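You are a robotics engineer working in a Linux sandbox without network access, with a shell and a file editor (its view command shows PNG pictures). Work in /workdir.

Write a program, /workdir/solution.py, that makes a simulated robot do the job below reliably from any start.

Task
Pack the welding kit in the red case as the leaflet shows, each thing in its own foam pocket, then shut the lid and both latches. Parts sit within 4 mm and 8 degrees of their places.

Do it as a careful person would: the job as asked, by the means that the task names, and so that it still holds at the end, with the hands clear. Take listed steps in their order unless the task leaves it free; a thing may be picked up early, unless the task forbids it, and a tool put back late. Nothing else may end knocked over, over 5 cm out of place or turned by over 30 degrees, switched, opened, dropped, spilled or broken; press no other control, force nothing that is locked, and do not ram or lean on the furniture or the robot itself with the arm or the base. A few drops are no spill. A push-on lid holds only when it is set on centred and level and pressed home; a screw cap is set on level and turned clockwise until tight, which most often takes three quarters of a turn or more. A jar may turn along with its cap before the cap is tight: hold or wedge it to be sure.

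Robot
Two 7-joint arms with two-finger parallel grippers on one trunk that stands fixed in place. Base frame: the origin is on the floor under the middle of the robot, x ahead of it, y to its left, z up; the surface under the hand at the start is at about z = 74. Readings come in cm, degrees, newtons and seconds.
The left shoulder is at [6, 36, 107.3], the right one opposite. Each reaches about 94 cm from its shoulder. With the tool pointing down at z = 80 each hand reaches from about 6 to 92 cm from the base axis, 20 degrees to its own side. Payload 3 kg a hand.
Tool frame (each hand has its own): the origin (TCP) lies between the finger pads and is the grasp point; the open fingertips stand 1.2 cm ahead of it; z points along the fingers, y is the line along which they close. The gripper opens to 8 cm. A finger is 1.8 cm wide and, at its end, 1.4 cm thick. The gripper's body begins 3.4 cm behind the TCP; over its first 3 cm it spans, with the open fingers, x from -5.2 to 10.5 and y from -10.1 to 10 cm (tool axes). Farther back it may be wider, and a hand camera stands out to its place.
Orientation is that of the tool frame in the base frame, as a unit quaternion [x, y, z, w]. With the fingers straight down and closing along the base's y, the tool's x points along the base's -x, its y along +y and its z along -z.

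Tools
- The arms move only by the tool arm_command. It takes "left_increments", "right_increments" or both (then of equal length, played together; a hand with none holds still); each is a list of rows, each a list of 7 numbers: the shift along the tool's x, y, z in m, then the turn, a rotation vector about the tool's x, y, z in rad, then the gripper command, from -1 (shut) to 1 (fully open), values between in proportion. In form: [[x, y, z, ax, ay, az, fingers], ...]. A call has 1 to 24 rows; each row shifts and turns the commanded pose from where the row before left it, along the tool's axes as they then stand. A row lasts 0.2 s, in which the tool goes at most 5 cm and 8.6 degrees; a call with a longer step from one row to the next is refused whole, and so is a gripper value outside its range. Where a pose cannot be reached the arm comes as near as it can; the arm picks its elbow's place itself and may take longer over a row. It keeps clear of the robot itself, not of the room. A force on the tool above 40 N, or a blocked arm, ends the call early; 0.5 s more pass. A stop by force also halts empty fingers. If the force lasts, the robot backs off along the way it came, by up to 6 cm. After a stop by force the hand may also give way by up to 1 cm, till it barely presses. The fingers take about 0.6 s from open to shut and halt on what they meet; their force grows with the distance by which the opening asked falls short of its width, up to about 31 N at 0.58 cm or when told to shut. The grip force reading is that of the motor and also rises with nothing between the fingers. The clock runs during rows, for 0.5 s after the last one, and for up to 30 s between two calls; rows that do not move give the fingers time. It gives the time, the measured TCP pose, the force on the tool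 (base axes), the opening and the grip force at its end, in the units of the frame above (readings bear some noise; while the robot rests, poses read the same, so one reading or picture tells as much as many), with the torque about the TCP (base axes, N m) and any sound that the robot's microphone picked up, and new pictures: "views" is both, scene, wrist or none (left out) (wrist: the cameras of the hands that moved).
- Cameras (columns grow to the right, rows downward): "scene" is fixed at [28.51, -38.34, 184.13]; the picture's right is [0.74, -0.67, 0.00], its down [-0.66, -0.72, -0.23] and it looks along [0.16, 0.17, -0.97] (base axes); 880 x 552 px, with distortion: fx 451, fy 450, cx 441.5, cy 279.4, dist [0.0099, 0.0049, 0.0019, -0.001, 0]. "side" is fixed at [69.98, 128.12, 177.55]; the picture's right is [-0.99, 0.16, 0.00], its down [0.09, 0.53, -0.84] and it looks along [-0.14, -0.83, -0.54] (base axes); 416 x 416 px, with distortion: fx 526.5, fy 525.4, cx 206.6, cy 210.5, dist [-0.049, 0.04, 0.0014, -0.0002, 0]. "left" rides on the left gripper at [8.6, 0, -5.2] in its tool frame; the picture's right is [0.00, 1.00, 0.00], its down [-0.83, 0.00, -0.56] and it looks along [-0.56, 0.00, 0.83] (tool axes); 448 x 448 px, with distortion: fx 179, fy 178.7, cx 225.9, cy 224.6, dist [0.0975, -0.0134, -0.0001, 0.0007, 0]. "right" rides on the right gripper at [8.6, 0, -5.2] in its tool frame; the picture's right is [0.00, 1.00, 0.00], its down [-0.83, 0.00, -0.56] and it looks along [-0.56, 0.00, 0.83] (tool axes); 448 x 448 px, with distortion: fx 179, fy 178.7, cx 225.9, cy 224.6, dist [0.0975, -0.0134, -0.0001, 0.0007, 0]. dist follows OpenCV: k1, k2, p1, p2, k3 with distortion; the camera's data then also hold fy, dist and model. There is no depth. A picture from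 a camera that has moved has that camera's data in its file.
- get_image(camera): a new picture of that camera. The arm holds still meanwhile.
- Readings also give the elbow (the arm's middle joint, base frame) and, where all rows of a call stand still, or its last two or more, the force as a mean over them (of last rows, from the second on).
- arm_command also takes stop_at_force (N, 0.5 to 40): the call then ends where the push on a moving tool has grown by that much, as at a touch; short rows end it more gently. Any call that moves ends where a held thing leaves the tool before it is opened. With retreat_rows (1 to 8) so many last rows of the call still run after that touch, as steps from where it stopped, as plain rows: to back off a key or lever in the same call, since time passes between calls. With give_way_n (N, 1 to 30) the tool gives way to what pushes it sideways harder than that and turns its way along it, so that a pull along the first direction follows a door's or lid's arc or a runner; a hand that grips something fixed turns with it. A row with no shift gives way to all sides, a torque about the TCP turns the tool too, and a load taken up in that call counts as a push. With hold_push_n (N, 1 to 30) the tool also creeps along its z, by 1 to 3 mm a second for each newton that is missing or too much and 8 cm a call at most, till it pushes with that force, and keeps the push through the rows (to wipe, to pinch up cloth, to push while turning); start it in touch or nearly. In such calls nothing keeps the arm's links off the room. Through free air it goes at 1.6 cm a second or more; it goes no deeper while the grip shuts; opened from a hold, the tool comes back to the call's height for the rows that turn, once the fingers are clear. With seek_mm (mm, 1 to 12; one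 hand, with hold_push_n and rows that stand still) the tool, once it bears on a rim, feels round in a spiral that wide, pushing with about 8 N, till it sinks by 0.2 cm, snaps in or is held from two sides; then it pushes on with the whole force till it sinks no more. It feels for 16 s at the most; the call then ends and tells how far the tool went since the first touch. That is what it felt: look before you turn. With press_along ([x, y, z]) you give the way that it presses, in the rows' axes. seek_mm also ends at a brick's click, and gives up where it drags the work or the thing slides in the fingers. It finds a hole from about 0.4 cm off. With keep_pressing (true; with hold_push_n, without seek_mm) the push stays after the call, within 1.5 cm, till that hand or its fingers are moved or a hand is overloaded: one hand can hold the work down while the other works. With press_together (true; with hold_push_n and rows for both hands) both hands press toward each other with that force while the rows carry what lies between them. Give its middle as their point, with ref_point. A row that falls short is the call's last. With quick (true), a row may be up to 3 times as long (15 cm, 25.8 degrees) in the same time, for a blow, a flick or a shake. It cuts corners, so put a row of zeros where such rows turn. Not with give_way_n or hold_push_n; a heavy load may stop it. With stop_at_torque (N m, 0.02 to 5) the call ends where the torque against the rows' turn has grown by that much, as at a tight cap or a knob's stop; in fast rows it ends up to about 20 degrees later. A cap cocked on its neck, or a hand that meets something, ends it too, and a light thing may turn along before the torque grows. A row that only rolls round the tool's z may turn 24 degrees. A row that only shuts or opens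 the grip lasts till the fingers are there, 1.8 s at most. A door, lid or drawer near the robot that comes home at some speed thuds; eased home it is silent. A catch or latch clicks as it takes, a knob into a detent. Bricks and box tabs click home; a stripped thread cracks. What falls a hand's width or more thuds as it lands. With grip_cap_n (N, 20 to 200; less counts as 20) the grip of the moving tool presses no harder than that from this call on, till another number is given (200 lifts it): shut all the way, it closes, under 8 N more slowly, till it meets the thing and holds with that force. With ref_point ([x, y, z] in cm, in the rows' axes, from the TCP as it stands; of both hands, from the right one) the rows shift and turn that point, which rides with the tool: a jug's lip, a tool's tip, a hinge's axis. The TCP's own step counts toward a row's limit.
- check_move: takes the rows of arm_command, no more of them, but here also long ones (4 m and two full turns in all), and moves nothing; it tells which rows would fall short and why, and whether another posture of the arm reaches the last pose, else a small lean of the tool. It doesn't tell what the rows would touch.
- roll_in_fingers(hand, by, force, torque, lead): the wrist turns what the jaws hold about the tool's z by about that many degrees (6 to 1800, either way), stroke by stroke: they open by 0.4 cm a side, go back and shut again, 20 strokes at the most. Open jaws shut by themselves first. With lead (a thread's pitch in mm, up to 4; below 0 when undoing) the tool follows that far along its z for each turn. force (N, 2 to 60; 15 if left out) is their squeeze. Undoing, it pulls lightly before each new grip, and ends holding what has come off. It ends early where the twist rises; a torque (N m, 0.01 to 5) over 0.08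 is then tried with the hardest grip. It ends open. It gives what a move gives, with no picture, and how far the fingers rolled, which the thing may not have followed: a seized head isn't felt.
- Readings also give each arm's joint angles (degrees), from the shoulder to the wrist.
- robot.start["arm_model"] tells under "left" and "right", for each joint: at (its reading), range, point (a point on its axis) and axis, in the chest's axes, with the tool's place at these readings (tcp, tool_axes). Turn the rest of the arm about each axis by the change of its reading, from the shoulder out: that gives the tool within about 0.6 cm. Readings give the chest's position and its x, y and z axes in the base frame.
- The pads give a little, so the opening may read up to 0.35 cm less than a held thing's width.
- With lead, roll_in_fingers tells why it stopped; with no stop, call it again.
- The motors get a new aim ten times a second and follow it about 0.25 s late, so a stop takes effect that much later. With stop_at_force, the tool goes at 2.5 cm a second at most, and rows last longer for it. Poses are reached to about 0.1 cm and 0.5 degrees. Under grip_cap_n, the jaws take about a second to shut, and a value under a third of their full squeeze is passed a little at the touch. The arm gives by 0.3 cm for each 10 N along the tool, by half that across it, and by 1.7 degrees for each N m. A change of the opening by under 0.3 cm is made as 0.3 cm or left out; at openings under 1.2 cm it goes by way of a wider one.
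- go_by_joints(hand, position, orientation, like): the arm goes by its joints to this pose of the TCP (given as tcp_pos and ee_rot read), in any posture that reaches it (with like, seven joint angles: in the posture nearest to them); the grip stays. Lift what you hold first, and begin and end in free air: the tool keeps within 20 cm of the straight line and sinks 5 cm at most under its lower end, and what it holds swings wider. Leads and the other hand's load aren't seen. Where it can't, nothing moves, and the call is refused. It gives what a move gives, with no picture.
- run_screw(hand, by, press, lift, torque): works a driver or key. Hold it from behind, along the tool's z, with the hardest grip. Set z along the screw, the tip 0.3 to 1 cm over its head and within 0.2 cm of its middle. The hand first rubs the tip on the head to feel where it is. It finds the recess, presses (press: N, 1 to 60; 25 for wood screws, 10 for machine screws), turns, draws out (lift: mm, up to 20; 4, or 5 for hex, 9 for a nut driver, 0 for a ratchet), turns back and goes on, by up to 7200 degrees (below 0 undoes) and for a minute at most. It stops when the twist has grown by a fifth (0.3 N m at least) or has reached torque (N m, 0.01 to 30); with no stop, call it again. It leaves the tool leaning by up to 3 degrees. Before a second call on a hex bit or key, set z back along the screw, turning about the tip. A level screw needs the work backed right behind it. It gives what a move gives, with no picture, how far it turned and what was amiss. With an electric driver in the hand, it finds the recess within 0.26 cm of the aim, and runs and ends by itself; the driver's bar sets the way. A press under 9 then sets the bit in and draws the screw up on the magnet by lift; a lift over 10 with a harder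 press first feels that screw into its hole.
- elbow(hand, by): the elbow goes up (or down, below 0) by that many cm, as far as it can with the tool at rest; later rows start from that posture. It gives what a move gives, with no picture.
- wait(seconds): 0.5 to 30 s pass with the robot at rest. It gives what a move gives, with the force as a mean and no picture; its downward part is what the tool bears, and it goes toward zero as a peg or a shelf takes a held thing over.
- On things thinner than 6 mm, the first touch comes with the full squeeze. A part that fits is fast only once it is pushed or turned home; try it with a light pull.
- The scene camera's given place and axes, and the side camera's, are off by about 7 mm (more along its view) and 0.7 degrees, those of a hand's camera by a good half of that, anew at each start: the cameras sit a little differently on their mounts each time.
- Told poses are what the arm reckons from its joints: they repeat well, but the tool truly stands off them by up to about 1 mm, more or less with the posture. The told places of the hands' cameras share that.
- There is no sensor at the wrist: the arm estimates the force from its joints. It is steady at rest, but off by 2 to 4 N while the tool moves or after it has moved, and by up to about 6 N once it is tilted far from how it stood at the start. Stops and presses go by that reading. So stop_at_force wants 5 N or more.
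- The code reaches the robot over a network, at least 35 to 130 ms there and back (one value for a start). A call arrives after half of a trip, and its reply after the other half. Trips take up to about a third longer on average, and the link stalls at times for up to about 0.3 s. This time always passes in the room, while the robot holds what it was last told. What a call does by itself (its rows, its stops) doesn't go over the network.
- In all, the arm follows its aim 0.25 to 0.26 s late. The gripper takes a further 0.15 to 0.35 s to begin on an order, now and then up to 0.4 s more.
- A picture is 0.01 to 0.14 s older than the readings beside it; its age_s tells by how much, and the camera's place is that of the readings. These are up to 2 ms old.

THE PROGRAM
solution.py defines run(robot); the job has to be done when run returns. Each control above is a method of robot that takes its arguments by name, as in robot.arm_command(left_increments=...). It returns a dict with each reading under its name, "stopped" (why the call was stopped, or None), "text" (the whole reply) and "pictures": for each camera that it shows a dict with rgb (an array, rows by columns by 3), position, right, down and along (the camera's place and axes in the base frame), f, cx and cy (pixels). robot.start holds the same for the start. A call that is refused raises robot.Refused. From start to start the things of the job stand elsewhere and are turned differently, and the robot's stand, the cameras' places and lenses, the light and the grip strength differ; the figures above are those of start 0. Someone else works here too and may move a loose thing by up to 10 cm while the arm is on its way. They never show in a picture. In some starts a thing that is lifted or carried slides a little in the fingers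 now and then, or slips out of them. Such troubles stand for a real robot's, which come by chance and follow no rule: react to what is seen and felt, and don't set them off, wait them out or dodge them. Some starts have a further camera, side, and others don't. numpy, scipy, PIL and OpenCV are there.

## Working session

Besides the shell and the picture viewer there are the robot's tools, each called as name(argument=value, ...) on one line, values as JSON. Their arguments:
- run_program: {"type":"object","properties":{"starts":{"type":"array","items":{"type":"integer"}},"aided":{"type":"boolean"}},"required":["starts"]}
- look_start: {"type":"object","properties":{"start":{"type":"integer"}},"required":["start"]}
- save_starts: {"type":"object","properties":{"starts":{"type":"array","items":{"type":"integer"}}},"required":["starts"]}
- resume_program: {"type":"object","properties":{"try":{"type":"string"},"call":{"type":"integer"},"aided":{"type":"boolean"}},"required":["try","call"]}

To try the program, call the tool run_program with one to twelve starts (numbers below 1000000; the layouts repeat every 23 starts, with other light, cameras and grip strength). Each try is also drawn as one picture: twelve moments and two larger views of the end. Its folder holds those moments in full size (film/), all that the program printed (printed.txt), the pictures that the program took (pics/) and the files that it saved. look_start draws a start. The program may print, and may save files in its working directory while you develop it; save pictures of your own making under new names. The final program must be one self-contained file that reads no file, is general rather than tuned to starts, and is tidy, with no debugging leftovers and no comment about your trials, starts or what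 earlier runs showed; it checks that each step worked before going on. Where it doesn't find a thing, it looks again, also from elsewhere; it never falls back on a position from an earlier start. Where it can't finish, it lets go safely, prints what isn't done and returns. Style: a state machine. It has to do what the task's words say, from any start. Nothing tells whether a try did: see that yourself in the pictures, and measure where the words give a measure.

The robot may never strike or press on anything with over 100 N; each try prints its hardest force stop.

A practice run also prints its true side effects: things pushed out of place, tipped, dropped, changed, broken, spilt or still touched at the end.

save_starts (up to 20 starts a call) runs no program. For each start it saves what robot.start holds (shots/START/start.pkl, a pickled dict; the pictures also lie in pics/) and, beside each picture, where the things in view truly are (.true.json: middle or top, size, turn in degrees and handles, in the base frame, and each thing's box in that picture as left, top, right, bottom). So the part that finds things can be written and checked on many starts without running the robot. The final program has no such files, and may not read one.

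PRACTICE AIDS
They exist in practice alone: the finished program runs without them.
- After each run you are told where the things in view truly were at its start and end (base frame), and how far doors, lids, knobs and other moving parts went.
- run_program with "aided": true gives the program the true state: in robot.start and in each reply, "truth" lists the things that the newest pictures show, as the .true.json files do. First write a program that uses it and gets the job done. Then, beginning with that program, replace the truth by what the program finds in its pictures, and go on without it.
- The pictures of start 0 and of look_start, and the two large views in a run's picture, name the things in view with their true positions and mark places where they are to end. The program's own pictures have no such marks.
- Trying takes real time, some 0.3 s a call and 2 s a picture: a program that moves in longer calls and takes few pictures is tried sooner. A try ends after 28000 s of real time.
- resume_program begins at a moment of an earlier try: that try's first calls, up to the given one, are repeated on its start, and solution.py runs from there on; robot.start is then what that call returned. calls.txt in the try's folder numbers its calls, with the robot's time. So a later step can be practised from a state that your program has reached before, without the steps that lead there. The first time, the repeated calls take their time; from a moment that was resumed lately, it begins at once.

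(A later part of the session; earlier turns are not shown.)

```bash
cd /workdir && cat src/a_geometry.py src/b_models.py
```

```text
"""Packs the pipe welding kit into its case, shuts the lid and closes both latches.

Lengths are in cm and angles in degrees. A frame is a 4 x 4 matrix. The case's frame lies in
the middle of the foam's top, with x toward the hinge and z up. A part's frame lies under its
middle as it stands in its pocket.
"""
import itertools
from collections import Counter
from dataclasses import dataclass, replace
from enum import Enum, auto
from functools import lru_cache

import cv2
import numpy as np
from scipy import ndimage
from scipy.sparse.csgraph import dijkstra
from scipy.spatial.distance import cdist
from scipy.spatial.transform import Rotation


# ---------------------------------------------------------------------------- geometry

def frame(at=(0, 0, 0), turn=(0, 0, 0)):
    """The frame at a point, turned by a rotation vector."""
    result = np.eye(4)
    result[:3, :3] = cv2.Rodrigues(np.radians(np.asarray(turn, float)))[0]
    result[:3, 3] = at
    return result


def shift(x=0.0, y=0.0, z=0.0):
    return frame((x, y, z))


def spin(x=0.0, y=0.0, z=0.0):
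    return frame(turn=(x, y, z))


def inverse(pose):
    return np.linalg.inv(pose)


def carry(pose, points):
    return np.asarray(points, float) @ pose[:3, :3].T + pose[:3, 3]


def unit(vectors):
    return vectors / np.maximum(np.linalg.norm(vectors, axis=-1, keepdims=True), 1e-9)


def turn_of(pose):
    return Rotation.from_matrix(pose[:3, :3]).as_rotvec(degrees=True)


def heading(pose):
    return np.degrees(np.arctan2(pose[1, 0], pose[0, 0]))


def level(pose, height):
    """The frame set upright at a height."""
    return frame((*pose[:2, 3], height), (0, 0, heading(pose)))


def slant(pose):
    """The angle between a frame's z and the vertical, up or down."""
    return np.degrees(np.arccos(min(1.0, abs(pose[2, 2]))))


def apart(a, b):
    """The distance and the angle between two frames."""
    return np.linalg.norm(a[:3, 3] - b[:3, 3]), np.linalg.norm(turn_of(inverse(a) @ b))


def nearest(poses, pose):
    """The number of the frame that lies nearest to a given one."""
    return int(np.argmin([apart(other, pose)[0] for other in poses]))


def turned(pose, turn):
    """The frame turned about its own origin by a rotation vector in the outer axes."""
    return frame(pose[:3, 3], turn) @ shift(*-pose[:3, 3]) @ pose


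def turn_between(a, b):
    """The shortest rotation vector that takes the direction a to b."""
    axis = np.cross(a, b)
    return unit(axis) * np.degrees(np.arctan2(np.linalg.norm(axis), np.dot(a, b)))


def tool(at, yaw=0.0, lean=(0, 0, 0)):
    """A tool pose with the fingers down. At yaw 0 its camera is on the robot's side."""
    return frame(at, lean) @ spin(z=yaw) @ spin(y=180)


def circle(count):
    angles = np.arange(count) * 2 * np.pi / count
    return np.c_[np.cos(angles), np.sin(angles), np.zeros(count)]


def spread(low, high, step):
    """The middles of equal stretches, none longer than step, from low to high."""
    count = max(1, int(np.ceil((high - low) / step)))
    return low + (np.arange(count) + 0.5) * (high - low) / count


@dataclass
class Solid:
    """A box, or a cylinder about its frame's z."""
    pose: np.ndarray
    half: np.ndarray
    round: bool = False
    colour: str = ""

    def moved(self, pose):
        return replace(self, pose=pose @ self.pose)

    def local(self, points):
        return (points - self.pose[:3, 3]) @ self.pose[:3, :3]

    def distance(self, points):
        local = np.abs(self.local(points))
        x, y, z = local[..., 0], local[..., 1], local[..., 2] - self.half[2]
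        x, y = (np.hypot(x, y) - self.half[0], -np.inf) if self.round else (x - self.half[0], y - self.half[1])
        return (np.sqrt(np.maximum(x, 0) ** 2 + np.maximum(y, 0) ** 2 + np.maximum(z, 0) ** 2)
                + np.minimum(np.maximum(np.maximum(x, y), z), 0))

    def met(self, eye, points, grow=0.0):
        """Where each ray enters, as a share of the way from eye to its point, else infinity."""
        start = self.local(eye)
        way = self.local(points) - start + 1e-9
        half = np.maximum(self.half + grow, 1e-3)
        a, b = (-half - start) / way, (half - start) / way
        enter, leave = np.minimum(a, b).max(-1), np.maximum(a, b).min(-1)
        if self.round:
            square = way[..., 0] ** 2 + way[..., 1] ** 2
            middle = -(way[..., :2] @ start[:2]) / square
            depth = middle ** 2 - (start[:2] @ start[:2] - half[0] ** 2) / square
            reach = np.sqrt(np.maximum(depth, 0))
            enter, leave = np.maximum(enter, middle - reach), np.minimum(leave, middle + reach)
        return np.where((enter < leave) & (leave > 0), enter, np.inf)

    def shell(self, step):
        """Points all over the surface."""
        lines = [np.linspace(-h, h, int(np.ceil(2 * h / step)) + 1) for h in self.half]
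        if self.round:
            ring = circle(max(8, int(2 * np.pi * self.half[0] / step))) * self.half[0]
            points = np.vstack([ring + (0, 0, z) for z in lines[2]])
        else:
            points = np.stack(np.meshgrid(*lines), -1).reshape(-1, 3)
            points = points[np.isclose(np.abs(points), self.half).any(1)]
        return carry(self.pose, points)

    def outline(self, eye, step):
        """Points on the outline as seen from eye: their places, tangents and outward ways."""
        eye, half, axes, found = self.local(eye), self.half, np.eye(3), []
        if self.round:
            ring = circle(max(12, int(2 * np.pi * half[0] / step)))
            side_seen = ring @ eye > half[0]
            for sign in (-1, 1):
                rim = ring[side_seen != (sign * eye[2] > half[2])]
                found.append((rim * half[0] + sign * half[2] * axes[2], np.cross(axes[2], rim),
                              rim + sign * axes[2]))
            off = np.hypot(eye[0], eye[1])
            for sign in (-1, 1) if off > half[0] else ():
                angle = np.arctan2(eye[1], eye[0]) + sign * np.arccos(half[0] / off)
                out = np.array([np.cos(angle), np.sin(angle), 0])
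                points = out * half[0] + spread(-half[2], half[2], step)[:, None] * axes[2]
                found.append((points, points * 0 + axes[2], points * 0 + out))
        else:
            for k, a, b in itertools.product(range(3), (-1, 1), (-1, 1)):
                i, j = (k + 1) % 3, (k + 2) % 3
                if (a * eye[i] > half[i]) != (b * eye[j] > half[j]):
                    out = a * axes[i] + b * axes[j]
                    points = out * half + spread(-half[k], half[k], step)[:, None] * axes[k]
                    found.append((points, points * 0 + axes[k], points * 0 + out))
        points, along, out = (np.vstack(column) for column in zip(*found or [np.zeros((3, 0, 3))]))
        return carry(self.pose, points), along @ self.pose[:3, :3].T, out @ self.pose[:3, :3].T


def box(x0, x1, y0, y1, z0, z1, colour=""):
    low, high = np.array([x0, y0, z0], float), np.array([x1, y1, z1], float)
    return Solid(frame((low + high) / 2), np.abs(high - low) / 2, False, colour)


def rod(start, end, radius, colour=""):
    start, end = np.asarray(start, float), np.asarray(end, float)
    half = np.array([radius, radius, np.linalg.norm(end - start) / 2])
    return Solid(frame((start + end) / 2, turn_between((0, 0, 1), end - start)), half, True, colour)


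def disc(radius, z0, z1, colour="", x=0.0, y=0.0):
    return rod((x, y, z0), (x, y, z1), radius, colour)


def moved(pose, solids):
    return [solid.moved(pose) for solid in solids]


def distance(solids, points):
    """How far each point is from the nearest of the solids."""
    return np.min([solid.distance(points) for solid in solids], axis=0)


def cloud(solids, step):
    return np.vstack([solid.shell(step) for solid in solids])


class Skin:
    """The points of a surface, gathered in patches so that far ones are ruled out quickly."""

    def __init__(self, points, cell):
        patch = np.unique(np.floor(points / cell), axis=0, return_inverse=True)[1].ravel()
        sizes = np.bincount(patch)
        self.points = np.array([np.resize(points[patch == k], (sizes.max(), 3)) for k in range(len(sizes))])
        self.middles = (self.points.min(1) + self.points.max(1)) / 2
        self.radii = np.linalg.norm(self.points - self.middles[:, None], axis=-1).max(1)
        self.middle = (points.min(0) + points.max(0)) / 2
        self.radius = np.linalg.norm(points - self.middle, axis=1).max()

    def clearance(self, solids, poses, enough):
        """For each pose, how far the surface stays from the solids, up to enough."""
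        least = np.full(len(poses), float(enough))
        turns, places = poses[:, :3, :3].transpose(0, 2, 1), poses[:, None, :3, 3]
        middle, middles = self.middle @ turns + places[:, 0], self.middles @ turns + places
        centres, sizes = np.array([(solid.pose[:3, 3], solid.half) for solid in solids]).transpose(1, 0, 2)
        gaps = cdist(centres, middle).min(1, initial=np.inf) - np.linalg.norm(sizes, axis=1) - self.radius
        for solid in itertools.compress(solids, gaps < enough):
            near = np.flatnonzero((solid.distance(middle) - self.radius < least) & (least > -0.5))
            rows, patches = np.nonzero(solid.distance(middles[near]) - self.radii < least[near, None])
            if len(rows):
                points = self.points[patches] @ turns[near[rows]] + places[near[rows]]
                np.minimum.at(least, near[rows], solid.distance(points).min(1))
        return least


def hidden(solids, eye, points, grow=0.0, share=1.0):
    """Which of the points the solids hide from the eye."""
    result = np.zeros(points.shape[:-1], bool)
    for solid in solids:
        result |= solid.met(eye, points, grow) < share
    return result


# ---------------------------------------------------------------------------- the hand

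FINGERTIP = 1.2
FULL_OPENING = 8.0
CAMERA_AT = np.array([8.6, 0.0, -5.2])
CAMERA_SLANT = 34.0
PALM = [box(-2.1, 2.1, -10.1, 10.1, -10, -3.4), box(-3.1, 3.1, -5, 5, -10, -6.5), box(-5.2, -2, -1.5, 1.5, -8, -4.1)]
CAMERA_BODY = [box(-1.3, 1.3, -1.6, 1.6, -1.9, 0).moved(frame(CAMERA_AT, (0, -CAMERA_SLANT, 0))),
               rod((8, 0, -7), (2.5, 0, -9.5), 0.6)]
WRIST = [disc(4.7, -27, -10), box(-3.4, 3.4, -9.5, 0, -14.9, -10.3), box(-1.2, 1.2, 0, 10.2, -12.7, -10)]
FINGER = [box(-0.9, 0.9, 0, 1.4, -0.6, FINGERTIP), box(-1, 1, 0, 1.8, -2.15, -0.6), box(-1.05, 1.05, 0, 2.7, -3.4, -2.15),
          box(-0.95, 0.95, -0.7, 0, -2.6, 0).moved(frame((0, 1.4, 0.1), (30, 0, 0)))]


def fingers(opening):
    return moved(shift(y=opening / 2), FINGER) + moved(spin(z=180) @ shift(y=opening / 2), FINGER)


# ---------------------------------------------------------------------------- the case and the bench

BENCH_HEIGHT = 74.0
FOAM_HEIGHT = 2.18
FOAM_TOP = BENCH_HEIGHT + FOAM_HEIGHT
RIM = 1.0
HINGE = (12.0, 0.0, RIM)
LID_OPEN = 105.0
LATCHES = (-11.0, 11.0)


def walls(z0, z1):
    return [box(-11.7, -11.3, -19.2, 19.2, z0, z1), box(11.3, 11.7, -19.2, 19.2, z0, z1),
            box(-11.7, 11.7, -19.2, -18.8, z0, z1), box(-11.7, 11.7, 18.8, 19.2, z0, z1)]


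FOAM = box(-11.3, 11.3, -18.8, 18.8, -FOAM_HEIGHT, 0)
SUNK_FOAM = box(-11.3, 11.3, -18.8, 18.8, -FOAM_HEIGHT, -0.15)
TRAY = walls(-FOAM_HEIGHT, RIM) + [box(-13.2, -11.7, -5.2, 5.2, -1.2, 0.2)]
LID = walls(RIM, 4.8) + [box(-11.7, 11.7, -19.2, 19.2, 4.4, 4.8)]
FLAP = box(-4.5, 1.1, -1.5, 1.5, -0.9, 0.3)

BENCH = box(-21.6, 47.6, -45.7, 150, -6, -FOAM_HEIGHT)
STAND = [box(26.2, 47.6, -25.5, 25.5, 16.2, 18), box(26.2, 47.6, -25.5, -23.7, -FOAM_HEIGHT, 18),
         box(26.2, 47.6, 23.7, 25.5, -FOAM_HEIGHT, 18)]
LEAFLET = [box(0, 3, -22.5, 21, 0, 31).moved(shift(26.4, 0, 18.2) @ spin(y=31)), box(35, 47.6, -22.5, 21, 18, 31)]
FURNITURE = STAND + LEAFLET + [box(-60, 50, -56, -45.7, -20, 100), box(47.6, 58, -50, 150, -20, 100),
                     box(14, 47.6, 49, 66, -FOAM_HEIGHT, 5.5), box(13, 47.6, 64, 110, -FOAM_HEIGHT, 9),
                     box(24, 47.6, 60, 110, 9, 45)]


def lid_frame(angle):
    """How the lid is moved from shut when it stands open by an angle."""
    return frame(HINGE, (0, angle, 0)) @ inverse(frame(HINGE))


def flap_frame(latch, fold):
    """The hinge of a latch's flap on the shut lid, with the flap folded down by an angle."""
    return frame((-12.8, latch, 3.1), (0, -fold, 0))


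def polygon_edges(corners, step=0.3):
    """Points along a clockwise polygon: their places, tangents and outward ways."""
    corners = np.c_[corners, np.zeros(len(corners))]
    points, along = [], []
    for a, b in zip(corners, np.roll(corners, -1, 0)):
        length = np.linalg.norm(b - a)
        if length > 0.8:
            points.append(a + spread(0.15, length - 0.15, step)[:, None] * unit(b - a))
            along.append(points[-1] * 0 + unit(b - a))
    return np.vstack(points), np.vstack(along), np.cross((0, 0, 1), np.vstack(along))


def oblong_edges(x0, x1, y0, y1):
    return polygon_edges([(x1, y1), (x1, y0), (x0, y0), (x0, y1)])


def circle_edges(x, y, radius, z=0.0):
    ring = circle(max(12, int(radius * 20)))
    return ring * radius + (x, y, z), np.cross((0, 0, 1), ring), ring


def carry_edges(pose, edges):
    points, along, out, contrast = edges
    return carry(pose, points), along @ pose[:3, :3].T, out @ pose[:3, :3].T, contrast


def joined(edge_sets):
    return tuple(np.vstack(column) for column in zip(*edge_sets))


def painted(edges, colour):
    """Edges, with the contrast of the colour that lies inside them."""
    return (*edges, np.tile(CONTRASTS[colour], (len(edges[0]), 1)))


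# ---------------------------------------------------------------------------- the kit

# How the colour just outside a thing differs from its own. The fourth figure takes a step of either sign.
CONTRASTS = {"dark": (0.33, 0.33, 0.33, 0), "hole": (0.33, 0.33, 0.33, 0), "white": (-0.33, -0.33, -0.33, 0),
             "metal": (0, 0, 0, 1), "blue": (0.6, 0.3, -0.9, 0), "yellow": (-0.3, -0.3, 0.6, 0),
             "orange": (-0.7, 0.25, 0.45, 0), "green": (0.45, -0.9, 0.45, 0), "wood": (-0.7, 0, 0.7, 0)}
HUES = {"blue": (-136, 30), "yellow": (50, 14), "orange": (26, 13), "green": (143, 30), "wood": (36, 14)}


@dataclass
class Grip:
    """Where the fingertips take a part, and how wide it is there. At yaw 0 they close along its y.

    They may also close askew on a bar, which turns it into line, lean sideways on a round one,
    and take a thin one off their middle.
    """
    at: tuple
    width: float
    yaws: tuple = tuple(range(0, 360, 15))
    skews: tuple = ()
    leans: tuple = ()
    offsets: tuple = ()


SKEWS = (-58, -48, -35, -20, 20, 35, 48, 58)
LEANS = (-10, -5, 5, 10)


@dataclass(eq=False)
class Kind:
    """A sort of part, with its pockets (x, y, yaw). It looks the same after a turn by repeat.

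    Pressed on at one of its tops, it can be drawn along the bench toward one of the headings in pulls.
    """
    name: str
    solids: list
    grips: list
    pockets: list
    depth: float = 1.6
    repeat: float = 0.0
    outlines: list = None
    focus: float = 1.3
    tops: tuple = ()
    pulls: tuple = ()

    def __post_init__(self):
        self.shell = cloud(self.solids, 0.6)
        self.skin = Skin(self.shell[self.shell[:, 2] > 0.3], 2.0)
        self.height = self.shell[:, 2].max()
        self.colours = {solid.colour for solid in self.solids} - {""}
        self.colours -= {"hole", "metal"} if self.colours & {"dark", "green"} else set()
        self.radius = np.hypot(*self.shell[:, :2].T).max()
        self.outlines = self.outlines or [circle_edges(x, y, self.radius + 0.06) for x, y, _ in self.pockets]

    def edges(self, eye):
        """The edges that show from eye."""
        found = []
        for solid in self.solids:
            if solid.colour:
                edges = painted(solid.outline(eye, np.clip(self.radius / 8, 0.12, 0.5)), solid.colour)
                alike = [other for other in self.solids if other is not solid and other.colour == solid.colour]
                lost = hidden(alike, eye, edges[0], -0.01, np.inf) | hidden(self.solids, eye, edges[0], -0.03)
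                found.append([column[~lost] for column in edges])
        return joined(found)


def mark(radius, z, colour, x=0.0, y=0.0):
    return disc(radius, z, z + 0.01, colour, x, y)


def cup(size, radius, height, bore, y):
    return Kind(f"{size} cup die", [disc(radius, 0, height, "dark"), mark(bore, height, "hole")],
                [Grip((0, 0, 1.9), 2 * radius)], [(-3.23, y, 0)])


def nose(size, radius, shoulder, height, tip, y):
    return Kind(f"{size} nose die",
                [disc(radius, 0, shoulder, "dark"), disc(tip, shoulder, height, "dark"), mark(0.41, height, "hole")],
                [Grip((0, 0, shoulder + 0.3), 2 * tip)], [(-8.63, y, 0)])


WELDER = Kind(
    "welder",
    [box(-5.31, -0.6, -4.73, 5.01, 0.1, 4.15, "green"), rod((-0.6, 2.35, 2.15), (11.1, 2.35, 2.15), 1.69, "green"),
     box(-5.67, -4.5, -5.24, -0.06, 3.9, 4.2, "green"), box(-6.7, -4.5, -5.24, 0, 0, 3.7),
     box(-7.45, -5.31, 0.2, 4.7, 0.4, 3.8), box(-14.55, -7.45, 0.69, 4.19, 1.25, 2.97, "metal"),
     mark(0.36, 2.97, "hole", -12.95, 2.4), mark(0.36, 2.97, "hole", -10.36, 2.4),
     box(0.7, 13.2, -5, -1.6, 0, 2.8), box(11.1, 14.6, -2, 3.2, 1, 2.7), disc(1.35, 4.15, 5.9, "", -2.7, -0.15)],
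    [Grip((-3.68, -1.3, 2.85), 6.16, (90, 270))], [(5.6, 3.48, -90)], 1.6, 360,
    [polygon_edges([(9.9, 18.22), (9.9, 11.07), (10.41, 11.07), (10.41, 8.95), (10.81, 8.95), (10.81, 3.9),
                    (9.92, 3.9), (9.92, -7.86), (8.86, -7.86), (8.86, -11.26), (3.51, -11.26), (3.51, -9.76),
                    (0.46, -9.76), (0.46, 2.91), (3.81, 2.91), (3.81, -7.78), (6.05, -7.78), (6.05, 3.9),
                    (0.19, 3.9), (0.19, 10.33), (5.56, 10.33), (5.56, 11.07), (6.07, 11.07), (6.07, 18.22)])], 3.3)
CUPS = [cup("small", 1.58, 3.1, 1.1, 15.845), cup("medium", 1.88, 3.2, 1.35, 10.54),
        cup("large", 2.28, 3.42, 1.69, 4.433)]
NOSES = [nose("small", 1.58, 1.88, 3.48, 0.91, 15.84), nose("medium", 1.88, 2.0, 3.6, 1.18, 10.535),
         nose("large", 2.28, 2.05, 3.78, 1.53, 4.433)]
COUPLER = Kind("coupler", [disc(1.44, 0, 3.38), mark(1.44, 3.39, "white"), mark(0.98, 3.4, "hole")],
               [Grip((0, 0, 1.9), 2.88)], [(2.98, 16.055, 0), (2.98, 12.25, 0)], focus=3.3)
BOLT = Kind("bolt", [disc(0.3, 0, 2.5, "metal"), disc(0.65, 2.5, 3.3, "metal"), mark(0.33, 3.3, "hole")],
            [Grip((0, 0, 2.3), 1.3, offsets=(-0.6, 0.6))], [(2.185, y, 0) for y in (-12.785, -14.988, -17.19)],
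            outlines=[circle_edges(2.185, y, 0.39) for y in (-12.785, -14.988, -17.19)], focus=3.3)
TAPE = Kind(
    "tape measure",
    [box(-2.45, 2.45, -2.45, 0.25, 0, 2.6, "yellow"), disc(2.2, 0, 2.6, "yellow", 0.25, 0.25),
     disc(1.3, 0, 2.6, "yellow", -1.15, 1.15), box(-2.45, 0.25, 0, 1.15, 0, 2.6, "yellow"),
     box(-1.15, 0.25, 0, 2.45, 0, 2.6, "yellow"), mark(1.46, 2.6, "dark")],
    [Grip((0, -0.4, 1.7), 4.9, (90, 270), (-15, 15)), Grip((-0.4, 0, 1.7), 4.9, (0, 180), (-15, 15))],
    [(7.595, -14.99, -90)], 1.2, 360,
    [oblong_edges(5.01, 10.18, -17.58, -12.4)], tops=((0, 0, 2.6),), pulls=tuple(range(0, 360, 30)))
MARKER = Kind(
    "marker", [box(-0.75, 0.75, -5, 1.8, 1.02, 1.06, "white"), box(-0.31, 0.31, -5, 1.8, 1.06, 1.5, "white"),
               box(-0.7, 0.7, -5, 1.8, 0, 1.02), rod((0, 1.8, 0.75), (0, 5, 0.75), 0.77, "dark")],
    [Grip((0, y, 0.45), 1.5, (90, 270), SKEWS, LEANS) for y in (0, -1.5, 1.5, -2.8, 2.8, -4, 4)],
    [(-5.625, -0.965, -90)], 0.7, 360,
    [oblong_edges(-10.71, -0.54, -1.85, -0.08)],
    tops=tuple((0, y, 1.5) for y in (0, -2, 2.5, -4, 4)), pulls=(90, 270, 70, 110, 250, 290))
FOOT = Kind("stand foot", [box(-4, 4, -1, 1, 0, 2.2, "blue"), mark(0.4, 2.2, "white")],
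            [Grip((x, 0, 1.6), 2.0, (0, 180), SKEWS) for x in (0, -1.5, 1.5, -2.8, 2.8)],
            [(-2.02, -8.27, 90), (-8.82, -8.27, 90)], 1.0, 180,
            [oblong_edges(-3.085, -0.96, -12.335, -4.21), oblong_edges(-9.88, -7.755, -12.335, -4.21)],
            tops=tuple((x, 0, 2.2) for x in (0, -2.5, 2.5)), pulls=(0, 180, -15, 15, 165, 195))
KEY = Kind(
    "key", [rod((0, -3.6, 0.8), (0, 3.6, 0.8), 0.8, "orange"), rod((0.8, 0, 0.76), (11.2, 0, 0.3), 0.3, "dark")],
    [Grip((0, y, 0.5), 1.6, (90, 270), SKEWS) for y in (-1.7, 1.7, -2.6, 2.6)]
    + [Grip((x, 0, 0.2), 0.6, (0, 180), SKEWS) for x in (2.6, 4.5)], [(-5.425, -16.275, 90)], 0.95, 360,
    [polygon_edges([(-1.74, -15.39), (-1.74, -17.16), (-9.09, -17.16), (-9.09, -15.39), (-5.88, -15.39),
                    (-5.88, -4.87), (-4.99, -4.87), (-4.99, -15.39)])],
    tops=tuple((0, y, 1.6) for y in (0, -2.5, 2.5)), pulls=(0, 45, 90, 270, 315))
KIT = [WELDER, *CUPS, *NOSES, COUPLER, BOLT, TAPE, MARKER, FOOT, KEY]  # In the order of the leaflet.
BLOCK = Kind("wooden block", [box(-4.6, 4.6, -1.35, 1.35, 0, 1.8, "wood")], [], [], repeat=180)


@dataclass(eq=False)
class Pocket:
    """A pocket in the foam: the frame of its part in the case's, and the edges of its mouth."""
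    kind: Kind
    pose: np.ndarray
    edges: tuple


POCKETS = [Pocket(kind, frame((x, y, -kind.depth), (0, 0, yaw)), painted(outline, "dark"))
           for kind in KIT for (x, y, yaw), outline in zip(kind.pockets, kind.outlines)]
```

```bash
cd /workdir && grep -v '^   #' runs/022_start3/debug.txt | grep -v "   down" | cut -c1-170 | tail -60; tail -5 runs/022_start3/printed.txt
```

```text
[826s cpu90 call439] INSPECT bolt [ 7.7 24.1] right yaw7 slant0 skew0 open2.5 lid105.0 direct 
[848s cpu90 call449] PICK bolt [ 7.6 24. ] right yaw10 slant0 skew0 open2.5 lid105.0 direct 
[863s cpu91 call457] INSERT 
      call465 arm_command [] stopped in row 2 (right hand): the force on the tool changed by as much as was asked; the commanded pose now lies on the row's line, as far a
[883s cpu91 call467] CHECK 
[884s cpu91 call468] CHOOSE 
[918s cpu96 call482] INSPECT tape measure [ 27.5 -14. ] right yaw167 slant46 skew0 open0.0 lid12.0  [-2.13  3.38  0.  ]
[928s cpu97 call487] CHOOSE woodenblo(-10,39,0) standfoot(-10,44,17) key(23,-26,-100) marker(-5,-25,-95) tapemeasu(27,-14,-50) standfoot(28,5,107)
[928s cpu98 call487] PICK tape measure [ 27.4 -13.6] right yaw-35 slant40 skew15 open6.7 lid12.0  
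[952s cpu98 call497] SET_DOWN 
      call506 arm_command [] stopped in row 12 (right hand): the force on the tool changed by as much as was asked; the commanded pose now lies on the row's line, as far 
   set d[ 0.01 -0.02  0.04] r[0.1 0.1 0. ] F[-0.3 -0.6  0.5] w4.92 q[  -8.   56.    2.   75.   -4.   89. -182.] ()
[976s cpu99 call508] CHOOSE woodenblo(-10,39,0) standfoot(-10,44,17) key(23,-26,-100) marker(-5,-25,-95) standfoot(28,5,107) tapemeasu(6,-34,180)
[976s cpu99 call508] INSPECT tape measure [  6. -34.] right yaw-90 slant0 skew0 open6.1 lid12.0 direct 
[983s cpu100 call512] CHOOSE woodenblo(-10,39,0) standfoot(-10,44,17) key(23,-26,-100) marker(-5,-25,-95) standfoot(28,5,107) tapemeasu(6,-34,177)
[983s cpu100 call512] PICK tape measure [  6.4 -33.9] right yaw-93 slant0 skew0 open6.1 lid12.0 direct 
[1004s cpu101 call521] INSERT 
[1038s cpu101 call538] CHECK 
[1038s cpu101 call539] CHOOSE 
[1038s cpu103 call539] INSPECT marker [ -5.4 -25.5] right yaw-5 slant0 skew0 open2.7 lid105.0 direct 
[1046s cpu104 call542] PICK marker [ -5.5 -25.4] right yaw-6 slant0 skew0 open2.7 lid105.0 direct 
[1058s cpu104 call549] INSERT 
[1069s cpu104 call556] CHECK 
[1070s cpu104 call557] CHOOSE 
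[1070s cpu106 call557] INSPECT stand foot [-9.6 44.2] left yaw17 slant0 skew0 open3.2 lid105.0 direct 
[1081s cpu107 call563] PICK stand foot [-9.6 44.2] left yaw17 slant0 skew0 open3.2 lid105.0 direct 
[1093s cpu107 call570] INSERT 
[1110s cpu107 call579] CHECK 
[1110s cpu107 call580] CHOOSE 
[1145s cpu110 call595] INSPECT stand foot [28.1  5.2] left yaw127 slant52 skew20 open3.7 lid12.0  
[1157s cpu110 call601] CHOOSE woodenblo(-10,39,0) key(23,-26,-100) standfoot(28,5,106)
[1157s cpu113 call601] PICK stand foot [28.1  5.2] left yaw126 slant52 skew20 open3.7 lid12.0  
      call617 arm_command [] stopped in row 4 (left hand): the held thing left the tool; the commanded pose is now the measured one
PICK: the stand foot has slipped out of the fingers
[1190s cpu117 call617] RECOVER 
RECOVER: the stand foot has slipped out of the fingers
[1192s cpu118 call618] RECOVER 
RECOVER: the stand foot has slipped out of the fingers
[1194s cpu119 call619] RECOVER 
RECOVER: the stand foot has slipped out of the fingers
[1196s cpu120 call620] RECOVER 
RECOVER: the stand foot has slipped out of the fingers
[1198s cpu121 call621] RECOVER 
RECOVER: the stand foot has slipped out of the fingers
[1200s cpu122 call622] RECOVER 
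RECOVER: the stand foot has slipped out of the fingers
[1202s cpu123 call623] RECOVER 
RECOVER: the stand foot has slipped out of the fingers
[1204s cpu123 call624] RECOVER 
RECOVER: the stand foot has slipped out of the fingers
[1205s cpu123 call625] RECOVER 
RECOVER: the stand foot has slipped out of the fingers
[1207s cpu123 call626] RECOVER 
RECOVER: the stand foot has slipped out of the fingers
FINISH: the stand foot has slipped out of the fingers
FINISH: the stand foot has slipped out of the fingers
      call630 go_by_joints ['heard: thud'] stopped (right hand): the held thing left the tool; the commanded pose is now the measured one
FINISH: the right arm did not get through (stopped (right hand): the held thing left the tool; the commanded pose is now the measured one)
Not done: pack the stand foot, pack the key, shut the lid, close a latch, close a latch
mounts [(array([-0.27,  0.57, -0.63]), array([-0.15,  0.1 ,  0.04])), (array([ 0.3 , -0.08,  0.07]), array([-0.28,  0.27, -0.28]))]
```

```bash
cd /workdir && grep -n -A14 "call595" runs/022_start3/debug.txt | cut -c1-200; tail -42 runs/022_start3/calls.txt | head -30| cut -c1-200; cat tmp/show.py; cat tmp/mont.py; ls runs/022_start3 runs/022_start3/pics | head -20
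```

```text
255:[1145s cpu110 call595] INSPECT stand foot [28.1  5.2] left yaw127 slant52 skew20 open3.7 lid12.0  
256-   #136 inspect 1.00 n54 d[-0.07  0.02 -0.  ] r[-0.   0.  -0.8] z73.97
257-[1157s cpu110 call601] CHOOSE woodenblo(-10,39,0) key(23,-26,-100) standfoot(28,5,106)
258-[1157s cpu113 call601] PICK stand foot [28.1  5.2] left yaw126 slant52 skew20 open3.7 lid12.0  
259-   #137 hover 1.00 n103 d[-0.    0.   -0.03] r[-0.  -0.  -0.2] z73.94
260-   #137 last 0.99 n49 d[-0.01  0.   -0.  ] r[ 0.  -0.  -0.2] z73.94
261-   #138 load 0.53 n28 d[-0.09 -0.07 -0.  ] r[ 0.  -0.   0.6]
262-      call617 arm_command [] stopped in row 4 (left hand): the held thing left the tool; the commanded pose is now the measured one
263-PICK: the stand foot has slipped out of the fingers
264-[1190s cpu117 call617] RECOVER 
265-RECOVER: the stand foot has slipped out of the fingers
266-[1192s cpu118 call618] RECOVER 
267-RECOVER: the stand foot has slipped out of the fingers
268-[1194s cpu119 call619] RECOVER 
269-RECOVER: the stand foot has slipped out of the fingers
589 1129.7 s go_by_joints
590 1130.7 s go_by_joints
591 1132.8 s arm_command
592 1135.2 s arm_command
593 1136.1 s arm_command
594 1141.5 s arm_command
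595 1145.1 s arm_command
596 1147.9 s go_by_joints
597 1149.6 s go_by_joints
598 1151.3 s go_by_joints
599 1153.9 s go_by_joints
600 1155.8 s arm_command
601 1156.6 s arm_command
602 1160.8 s arm_command
603 1166.3 s go_by_joints
604 1167.5 s go_by_joints
605 1170.7 s go_by_joints
606 1174.0 s go_by_joints
607 1175.5 s go_by_joints
608 1177.1 s go_by_joints
609 1178.5 s go_by_joints
610 1179.9 s go_by_joints
611 1181.4 s go_by_joints
612 1182.5 s go_by_joints
613 1183.2 s arm_command
614 1185.5 s arm_command
615 1187.3 s arm_command
616 1188.0 s arm_command
617 1189.8 s arm_command
618 1192.3 s go_by_joints
import sys,pickle,numpy as np,cv2,itertools
sys.path.insert(0,'/workdir'); sys.path.insert(0,'/workdir/tmp')
import solution as S
from mont import mont
def canvas(v,crop=None,sc=2,gain=125):
    H,W=v.image.shape[:2]; x0,y0,x1,y1=[int(round(t)) for t in (crop or (0,0,W,H))]
    im=np.clip(v.image*gain,0,255).astype(np.uint8)[:,:,::-1]
    im=cv2.copyMakeBorder(im,300,300,300,300,0)[y0+300:y1+300,x0+300:x1+300]
    return cv2.resize(im,None,fx=sc,fy=sc,interpolation=cv2.INTER_CUBIC),(x0,y0,sc)
def dots(cv,uv,col=(0,255,255),r=1):
    im,(x0,y0,sc)=cv
    for p in (np.reshape(uv,(-1,2))-(x0,y0)+.5)*sc-.5:
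        cv2.circle(im,(int(p[0]*16),int(p[1]*16)),int(r*16),col,-1,cv2.LINE_AA,4)
def outl(cv,v,solids,step=.5,col=(0,255,255),r=.8):
    for s in solids:
        p=s.outline(v.eye,step)[0]
        if len(p):
            ok=(p-v.eye)@v.pose[:3,2]>1; dots(cv,v.project(p[ok]),col,r)
class FakeArm:
    def __init__(s,side,mount,camera): s.side=side; s.mount=mount; s.camera=camera
def load(run):
    d=pickle.load(open(f'/workdir/runs/{run}/log.pkl','rb')); arms={k:FakeArm(k,m,d.get('cameras',{}).get(k)) for k,m in d['mounts'].items()}
    vs=[]
    for e in d['log']:
        a=arms[e['side']]; a.pose=e['tool']; a.width=e['width']
        if a.camera is None: a.camera=S.inverse(a.pose)@S.camera_frame(e['pic'])
        v=S.View(e['pic'],a); v.e=e; vs.append(v)
    return d,vs
def overlay(v,kind,pose,size=420,gain=125,pad=12,solids=()):
    e=kind.edges(S.carry(S.inverse(pose),v.eye)); P=S.carry(pose,e[0]); ok=v.sees(P,solids)
    if not ok.any(): return np.zeros((size,size,3),np.uint8)
    P=P[ok]; uv=v.project(P); f,a,c=v.edges(P,e[1][ok]@pose[:3,:3].T,e[2][ok]@pose[:3,:3].T,e[3][ok],1.5)
    m=(uv.min(0)+uv.max(0))/2; h=round(np.ptp(uv,axis=0).max()/2+pad); m=m.round(); cv=canvas(v,(m[0]-h,m[1]-h,m[0]+h,m[1]+h),size/2/h,gain)
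    good=c*np.clip(2-np.abs(((f-uv)*a).sum(1))/.5,0,1)>.5
    dots(cv,uv[good],(255,255,0),1); dots(cv,uv[~good],(0,0,255),1); return cv[0][:size,:size]
import sys,cv2,numpy as np
def mont(files,cols,out,scale=1.0,labels=None):
    ims=[cv2.imread(f) if isinstance(f,str) else f for f in files]
    ims=[cv2.resize(i,None,fx=scale,fy=scale,interpolation=cv2.INTER_CUBIC if scale>1 else cv2.INTER_AREA) for i in ims]
    h=max(i.shape[0] for i in ims); w=max(i.shape[1] for i in ims)
    rows=(len(ims)+cols-1)//cols
    M=np.zeros((rows*h,cols*w,3),np.uint8)
    for k,i in enumerate(ims):
        r,c=divmod(k,cols); M[r*h:r*h+i.shape[0],c*w:c*w+i.shape[1]]=i
        if labels: cv2.putText(M,str(labels[k]),(c*w+4,r*h+16),0,0.5,(0,255,255),1)
    cv2.imwrite(out,M)
runs/022_start3:
calls.txt
debug.txt
film
film.png
log.pkl
pics
printed.txt
solution.py

runs/022_start3/pics:
000_left.json
000_left.png
000_right.json
000_right.png
000_scene.json
000_scene.png
000_side.json
000_side.png
005_right.json
```

```bash
cd /workdir && for s in 12 0 5; do echo == $s; grep -v '^   #' runs/022_start$s/debug.txt | grep -v "   down" | grep -v "INSERT $\|CHECK $\|CHOOSE $\|direct $" | cut -c1-190 ; done
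```

```text
== 12
[0s cpu0 call0] FIND_CASE 
[8s cpu1 call4] CALIBRATE 
[53s cpu8 call31] SURVEY 
[179s cpu45 call89] CHOOSE welder(2,-36,177) woodenblo(-11,39,0) tapemeasu(-18,-16,-111) standfoot(8,29,117) standfoot(17,36,83) marker(9,-24,-104) coupler(22,46) coupler(7,44) mediumnos(-17
[200s cpu47 call95] INSPECT welder [  1.5 -36.2] right yaw-93 slant0 skew0 open7.4 lid105.0  
[206s cpu47 call99] CHOOSE welder(2,-36,177) woodenblo(-11,39,0) tapemeasu(-18,-16,-111) standfoot(8,29,117) standfoot(17,36,83) marker(9,-24,-104) coupler(22,46) coupler(7,44) mediumnos(-17
      call136 arm_command [] stopped in row 2 (left hand): the force on the tool changed by as much as was asked; the commanded pose now lies on the row's line, as far along as the tool got
[308s cpu53 call153] INSPECT medium cup die [19.3 11.8] left yaw-161 slant0 skew0 open5.0 lid12.0  
[318s cpu54 call158] CHOOSE woodenblo(-11,39,0) tapemeasu(-18,-16,-111) standfoot(8,29,117) standfoot(17,36,83) marker(9,-24,-104) coupler(22,46) coupler(7,44) mediumnos(-17,24) smallnose(0,
      call203 arm_command [] stopped in row 24 (right hand): the force on the tool changed by as much as was asked; the commanded pose now lies on the row's line, as far along as the tool go
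      call225 arm_command [] stopped in row 2 (left hand): the force on the tool changed by as much as was asked; the commanded pose now lies on the row's line, as far along as the tool got
      call243 arm_command [] stopped in row 24 (left hand): the force on the tool changed by as much as was asked; the commanded pose now lies on the row's line, as far along as the tool got
      call266 arm_command [] stopped in row 24 (right hand): the force on the tool changed by as much as was asked; the commanded pose now lies on the row's line, as far along as the tool go
      call289 arm_command [] stopped in row 23 (left hand): the force on the tool changed by as much as was asked; the commanded pose now lies on the row's line, as far along as the tool got
      call450 arm_command [] stopped in row 19 (left hand): the force on the tool changed by as much as was asked; the commanded pose now lies on the row's line, as far along as the tool got
[942s cpu92 call487] INSPECT key [20.2 -7.5] right yaw171 slant0 skew35 open4.4 lid12.0  
[950s cpu93 call491] CHOOSE woodenblo(-11,39,0) key(20,-8,47)
[950s cpu95 call491] PICK key [20.3 -7.5] right yaw172 slant0 skew35 open4.4 lid12.0  
[967s cpu95 call499] SET_DOWN 
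      call506 arm_command [] stopped in row 12 (right hand): the force on the tool changed by as much as was asked; the commanded pose now lies on the row's line, as far along as the tool go
   set d[ 0.06 -0.    0.13] r[0.  0.1 0.3] F[-0.5 -0.7  1.9] w1.54 q[ -2.  25.  -1. 143.   2.  12.  41.] ()
[986s cpu96 call508] CHOOSE woodenblo(-11,39,0) key(4,-28,-135)
      call532 arm_command [] stopped in row 5 (right hand): the force on the tool changed by as much as was asked; the commanded pose now lies on the row's line, as far along as the tool got
[1048s cpu97 call541] REVIEW 
[1072s cpu100 call555] PRESS 
      call560 arm_command [] stopped in row 5 (right hand): the force on the tool changed by as much as was asked; the commanded pose now lies on the row's line, as far along as the tool got
   proud 0.09977977158219176
[1087s cpu100 call561] CHOOSE woodenblo(-11,39,0)
[1087s cpu100 call561] REVIEW 
[1110s cpu104 call575] SHUT 
      call586 arm_command [] stopped in row 13 (right hand): the force on the tool changed by as much as was asked; the commanded pose now lies on the row's line, as far along as the tool go
   gap 0.5564515903319887
[1144s cpu105 call588] LATCH 
      call595 arm_command ['heard: click'] None
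[1168s cpu106 call598] LATCH 
      call606 arm_command ['heard: click'] None
The kit is packed, the lid shut and both latches closed.
mounts [(array([-0.22, -0.04,  0.14]), array([-0.13,  0.18, -0.18])), (array([-0.57,  0.21, -0.98]), array([-0.29,  0.19, -0.04]))]
== 0
[0s cpu0 call0] FIND_CASE 
[8s cpu1 call4] CALIBRATE 
[65s cpu8 call33] SURVEY 
[205s cpu44 call99] CHOOSE welder(-2,-37,179) woodenblo(-11,38,0) tapemeasu(-15,-24,-110) standfoot(12,24,150) key(21,-28,10) marker(4,-26,112) coupler(0,42) coupler(3,25) largenose(-9,27) l
[225s cpu45 call106] INSPECT welder [ -1.8 -36.7] right yaw-91 slant0 skew0 open7.4 lid105.0  
[231s cpu46 call110] CHOOSE welder(-2,-37,179) woodenblo(-11,38,0) tapemeasu(-15,-24,-110) standfoot(12,24,150) key(21,-28,10) marker(4,-26,112) coupler(0,42) coupler(3,25) largenose(-9,27) 
      call125 arm_command [] stopped in row 2 (right hand): the force on the tool changed by as much as was asked; the commanded pose now lies on the row's line, as far along as the tool got
      call140 arm_command [] stopped in row 4 (left hand): the held thing left the tool; the commanded pose is now the measured one
PICK: the small cup die has slipped out of the fingers
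[285s cpu49 call140] RECOVER 
[299s cpu50 call148] SEARCH 
[309s cpu52 call154] CHOOSE woodenblo(-11,38,0) tapemeasu(-15,-24,-110) standfoot(12,24,150) key(21,-28,10) marker(4,-26,112) coupler(0,42) coupler(3,25) largenose(-9,27) largecupd(19,43) me
      call169 arm_command [] stopped in row 2 (left hand): the force on the tool changed by as much as was asked; the commanded pose now lies on the row's line, as far along as the tool got
      call192 arm_command [] stopped in row 24 (left hand): the force on the tool changed by as much as was asked; the commanded pose now lies on the row's line, as far along as the tool got
      call234 arm_command [] stopped in row 24 (left hand): the force on the tool changed by as much as was asked; the commanded pose now lies on the row's line, as far along as the tool got
      call272 arm_command [] stopped in row 2 (left hand): the force on the tool changed by as much as was asked; the commanded pose now lies on the row's line, as far along as the tool got
      call312 arm_command [] stopped in row 24 (left hand): the force on the tool changed by as much as was asked; the commanded pose now lies on the row's line, as far along as the tool got
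      call335 arm_command [] stopped in row 2 (right hand): the force on the tool changed by as much as was asked; the commanded pose now lies on the row's line, as far along as the tool got
      call359 arm_command [] stopped in row 9 (left hand): the force on the tool changed by as much as was asked; the commanded pose now lies on the row's line, as far along as the tool got
[765s cpu79 call398] INSPECT tape measure [-15.5 -24.3] right yaw-20 slant15 skew0 open6.1 lid105.0  
[773s cpu80 call401] CHOOSE woodenblo(-11,38,0) tapemeasu(-16,-24,-110) standfoot(12,24,150) key(21,-28,10) marker(4,-26,112) standfoot(16,15,70)
[773s cpu81 call401] PICK tape measure [-15.5 -24.3] right yaw-20 slant15 skew0 open6.1 lid105.0  
[787s cpu82 call408] SET_DOWN 
      call412 arm_command [] stopped in row 12 (right hand): the force on the tool changed by as much as was asked; the commanded pose now lies on the row's line, as far along as the tool go
   set d[-0.03 -0.   -0.1 ] r[ 0.  -0.3 -0.3] F[-0.9 -1.4 -3. ] w4.97 q[-22.  13.  -5. 161. -77.  14. -24.] ()
[800s cpu82 call414] CHOOSE woodenblo(-11,38,0) standfoot(12,24,150) key(21,-28,10) marker(4,-26,112) standfoot(16,15,70) tapemeasu(-12,-28,-15)
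      call475 arm_command [] stopped in row 5 (right hand): the force on the tool changed by as much as was asked; the commanded pose now lies on the row's line, as far along as the tool got
      call481 arm_command [] stopped in row 5 (right hand): the force on the tool changed by as much as was asked; the commanded pose now lies on the row's line, as far along as the tool got
      call484 arm_command [] stopped in row 7 (right hand): the force on the tool changed by as much as was asked; the commanded pose now lies on the row's line, as far along as the tool got
      call487 arm_command [] stopped in row 7 (right hand): the force on the tool changed by as much as was asked; the commanded pose now lies on the row's line, as far along as the tool got
      call490 arm_command [] stopped in row 17 (right hand): the force on the tool changed by as much as was asked; the commanded pose now lies on the row's line, as far along as the tool go
CHOOSE: the foam does not show where it was
[947s cpu93 call500] RECOVER 
[962s cpu94 call509] CHOOSE woodenblo(-11,38,0) key(21,-28,10) standfoot(16,15,70)
CHOOSE: the foam does not show where it was
[976s cpu97 call515] RECOVER 
[990s cpu97 call523] CHOOSE woodenblo(-11,38,0) key(21,-28,10) standfoot(16,15,70)
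CHOOSE: the foam does not show where it was
[1002s cpu101 call529] RECOVER 
[1015s cpu101 call537] CHOOSE woodenblo(-11,38,0) key(21,-28,10) standfoot(16,15,70)
[1039s cpu104 call547] INSPECT stand foot [16.3 15.3] left yaw-168 slant15 skew58 open7.4 lid20.0  
[1045s cpu104 call551] CHOOSE woodenblo(-11,38,0) key(21,-28,10) standfoot(16,15,70)
CHOOSE: the foam does not show where it was
[1073s cpu107 call564] RECOVER 
[1087s cpu108 call573] CHOOSE woodenblo(-11,38,0) key(21,-28,10) standfoot(16,15,70)
CHOOSE: the foam does not show where it was
[1099s cpu111 call579] RECOVER 
[1112s cpu112 call587] CHOOSE woodenblo(-11,38,0) key(21,-28,10) standfoot(16,15,70)
[1138s cpu115 call597] PICK stand foot [16.3 15.3] left yaw-168 slant15 skew58 open7.4 lid20.0  
[1156s cpu115 call606] SET_DOWN 
   set d[-0.03  0.   -0.03] r[-0.  -0.2 -0. ] F[ 0.2 -1.5  2.6] w1.94 q[  22.   39.   -0.  108.    8.   47. -163.] ()
[1171s cpu116 call613] CHOOSE woodenblo(-11,38,0) key(21,-28,10) standfoot(14,32,0)
[1185s cpu119 call619] CHOOSE woodenblo(-11,38,0) key(21,-28,10) standfoot(16,32,0)
      call643 arm_command [] stopped in row 10 (left hand): the force on the tool changed by as much as was asked; the commanded pose now lies on the row's line, as far along as the tool got
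[1293s cpu123 call676] REVIEW 
[1306s cpu127 call683] PRESS 
      call687 arm_command [] stopped in row 24 (right hand): the force on the tool changed by as much as was asked; the commanded pose now lies on the row's line, as far along as the tool go
   proud 0.3659935805565482
[1326s cpu128 call688] CHOOSE woodenblo(-11,38,0) key(-5,-16,90)
CHOOSE: the key cannot be reached
[1326s cpu134 call688] RECOVER 
[1341s cpu134 call694] SEARCH 
[1374s cpu139 call710] CHOOSE woodenblo(-11,38,0)
[1374s cpu139 call710] SEARCH 
   no look (24, -16) no camera gets a view of that place
SEARCH: the foam does not show where it was
[1537s cpu150 call798] RECOVER 
[1553s cpu151 call807] CHOOSE woodenblo(-11,38,0)
[1553s cpu151 call807] SEARCH 
   no look (24, -16) no camera gets a view of that place
SEARCH: the foam does not show where it was
[1717s cpu161 call897] RECOVER 
[1733s cpu161 call906] CHOOSE woodenblo(-11,38,0)
[1733s cpu161 call906] SEARCH 
   no look (24, -16) no camera gets a view of that place
SEARCH: the foam does not show where it was
[1861s cpu170 call977] RECOVER 
[1877s cpu170 call986] CHOOSE woodenblo(-11,38,0)
[1877s cpu170 call986] SEARCH 
   no look (24, -16) no camera gets a view of that place
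      call1055 arm_command ['heard: click'] None
[2048s cpu183 call1080] CHOOSE woodenblo(-11,38,0)
[2048s cpu183 call1080] SEARCH 
SEARCH: the latch is not between the fingers
[2102s cpu186 call1109] RECOVER 
[2114s cpu187 call1117] CHOOSE woodenblo(-11,38,0)
[2114s cpu187 call1117] SEARCH 
SEARCH: the latch is not between the fingers
[2209s cpu194 call1176] RECOVER 
[2222s cpu194 call1184] CHOOSE woodenblo(-11,38,0)
[2222s cpu194 call1184] SEARCH 
SEARCH: the latch is not between the fingers
[2313s cpu201 call1240] RECOVER 
[2328s cpu201 call1249] CHOOSE woodenblo(-11,38,0)
Not done: pack the key, shut the lid, close a latch, close a latch
mounts [(array([ 0.25, -0.02, -0.1 ]), array([-0.11,  0.18, -0.04])), (array([ 0.63, -0.04,  0.69]), array([-0.02,  0.31, -0.23]))]
== 5
[0s cpu1 call0] FIND_CASE 
[9s cpu1 call4] CALIBRATE 
[52s cpu8 call31] SURVEY 
[178s cpu45 call89] CHOOSE welder(-4,-34,-180) woodenblo(-10,39,0) tapemeasu(-16,-24,72) standfoot(3,39,18) key(18,-25,-81) coupler(-4,23) coupler(15,33) smallnose(-11,26) smallcupd(-18,13) 
[198s cpu46 call95] INSPECT welder [ -3.6 -34.1] right yaw-90 slant0 skew0 open7.4 lid105.0  
[205s cpu47 call99] CHOOSE welder(-4,-34,-180) woodenblo(-10,39,0) tapemeasu(-16,-24,72) standfoot(3,39,18) key(18,-25,-81) coupler(-4,23) coupler(15,33) smallnose(-11,26) smallcupd(-18,13) 
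      call115 arm_command [] stopped in row 2 (right hand): the force on the tool changed by as much as was asked; the commanded pose now lies on the row's line, as far along as the tool got
      call136 arm_command [] stopped in row 2 (left hand): the force on the tool changed by as much as was asked; the commanded pose now lies on the row's line, as far along as the tool got
      call194 arm_command [] stopped in row 24 (left hand): the force on the tool changed by as much as was asked; the commanded pose now lies on the row's line, as far along as the tool got
      call214 arm_command [] stopped in row 24 (left hand): the force on the tool changed by as much as was asked; the commanded pose now lies on the row's line, as far along as the tool got
      call238 arm_command [] stopped in row 24 (left hand): the force on the tool changed by as much as was asked; the commanded pose now lies on the row's line, as far along as the tool got
      call256 arm_command [] stopped in row 24 (left hand): the force on the tool changed by as much as was asked; the commanded pose now lies on the row's line, as far along as the tool got
      call279 arm_command [] stopped in row 2 (left hand): the force on the tool changed by as much as was asked; the commanded pose now lies on the row's line, as far along as the tool got
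[755s cpu82 call393] INSPECT marker [26.4 -9.3] right yaw125 slant46 skew0 open2.7 lid12.0  
[764s cpu82 call399] CHOOSE woodenblo(-10,39,0) standfoot(3,39,18) key(18,-25,-81) standfoot(19,17,174) marker(27,-9,-145)
[764s cpu87 call399] PICK marker [26.6 -9.2] right yaw125 slant46 skew0 open2.7 lid12.0  
[784s cpu88 call408] SET_DOWN 
   set d[-0.04  0.04 -0.03] r[ 0.1 -0.2  0.2] F[0.6 0.9 1.2] w1.43 q[  6.  36.  -6. 121. -68.  47. -31.] ()
[807s cpu90 call418] CHOOSE woodenblo(-10,39,0) standfoot(3,39,18) key(18,-25,-81) standfoot(19,17,174) marker(12,-36,180)
[944s cpu98 call487] INSPECT stand foot [19.4 17.5] left yaw174 slant0 skew0 open3.2 lid12.0  
[955s cpu99 call493] CHOOSE woodenblo(-10,39,0) key(18,-25,-81) standfoot(19,17,174)
[1010s cpu105 call520] INSPECT key [ 18.3 -25.5] right yaw79 slant0 skew20 open2.5 lid105.0  
[1030s cpu106 call527] CHOOSE woodenblo(-10,39,0) key(18,-26,-82)
[1030s cpu109 call527] PICK key [ 18.4 -25.5] right yaw-82 slant22 skew0 open1.8 lid105.0  
[1054s cpu110 call537] SET_DOWN 
      call545 arm_command [] stopped in row 10 (right hand): the force on the tool changed by as much as was asked; the commanded pose now lies on the row's line, as far along as the tool go
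   set d[ 0.05 -0.02  0.24] r[ 0.   0.  -0.1] F[-1.8 -0.2  0.1] w0.53 q[  -2.   36.   -5.  133.    5.  -11. -175.] ()
[1075s cpu111 call547] CHOOSE woodenblo(-10,39,0) key(18,-36,165)
[1108s cpu112 call567] REVIEW 
[1130s cpu116 call581] PRESS 
      call586 arm_command [] stopped in row 5 (right hand): the force on the tool changed by as much as was asked; the commanded pose now lies on the row's line, as far along as the tool got
   proud 0.2944523083494346
[1150s cpu116 call587] CHOOSE woodenblo(-10,39,0) key(-5,-16,90)
CHOOSE: the key cannot be reached
[1150s cpu122 call587] RECOVER 
[1166s cpu123 call593] SEARCH 
   no look (24, -16) no camera gets a view of that place
      call664 arm_command ['heard: click'] None
[1350s cpu139 call690] CHOOSE woodenblo(-10,39,0)
[1350s cpu139 call690] SEARCH 
SEARCH: the latch is not between the fingers
[1405s cpu143 call718] RECOVER 
[1418s cpu143 call726] CHOOSE woodenblo(-10,39,0)
[1418s cpu143 call726] SEARCH 
SEARCH: the latch is not between the fingers
[1494s cpu151 call771] RECOVER 
[1507s cpu151 call779] CHOOSE woodenblo(-10,39,0)
[1507s cpu151 call779] SEARCH 
SEARCH: the latch is not between the fingers
[1588s cpu160 call828] RECOVER 
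[1604s cpu160 call837] CHOOSE woodenblo(-10,39,0)
[1604s cpu160 call837] SEARCH 
SEARCH: the latch is not between the fingers
[1723s cpu168 call905] RECOVER 
[1736s cpu168 call913] CHOOSE woodenblo(-10,39,0)
[1736s cpu168 call913] SEARCH 
SEARCH: the latch is not between the fingers
[1825s cpu176 call967] RECOVER 
[1840s cpu176 call976] CHOOSE woodenblo(-10,39,0)
[1840s cpu176 call976] SEARCH 
SEARCH: the latch is not between the fingers
[1950s cpu183 call1039] RECOVER 
[1963s cpu183 call1047] CHOOSE woodenblo(-10,39,0)
[1963s cpu183 call1047] SEARCH 
SEARCH: the latch is not between the fingers
[2052s cpu190 call1100] RECOVER 
[2065s cpu191 call1108] CHOOSE woodenblo(-10,39,0)
Not done: pack the key, shut the lid, close a latch, close a latch
mounts [(array([-0.2 , -0.1 ,  1.12]), array([ 0.12, -0.49, -0.04])), (array([ 0.15, -0.17, -0.27]), array([0.32, 0.01, 0.09]))]
```

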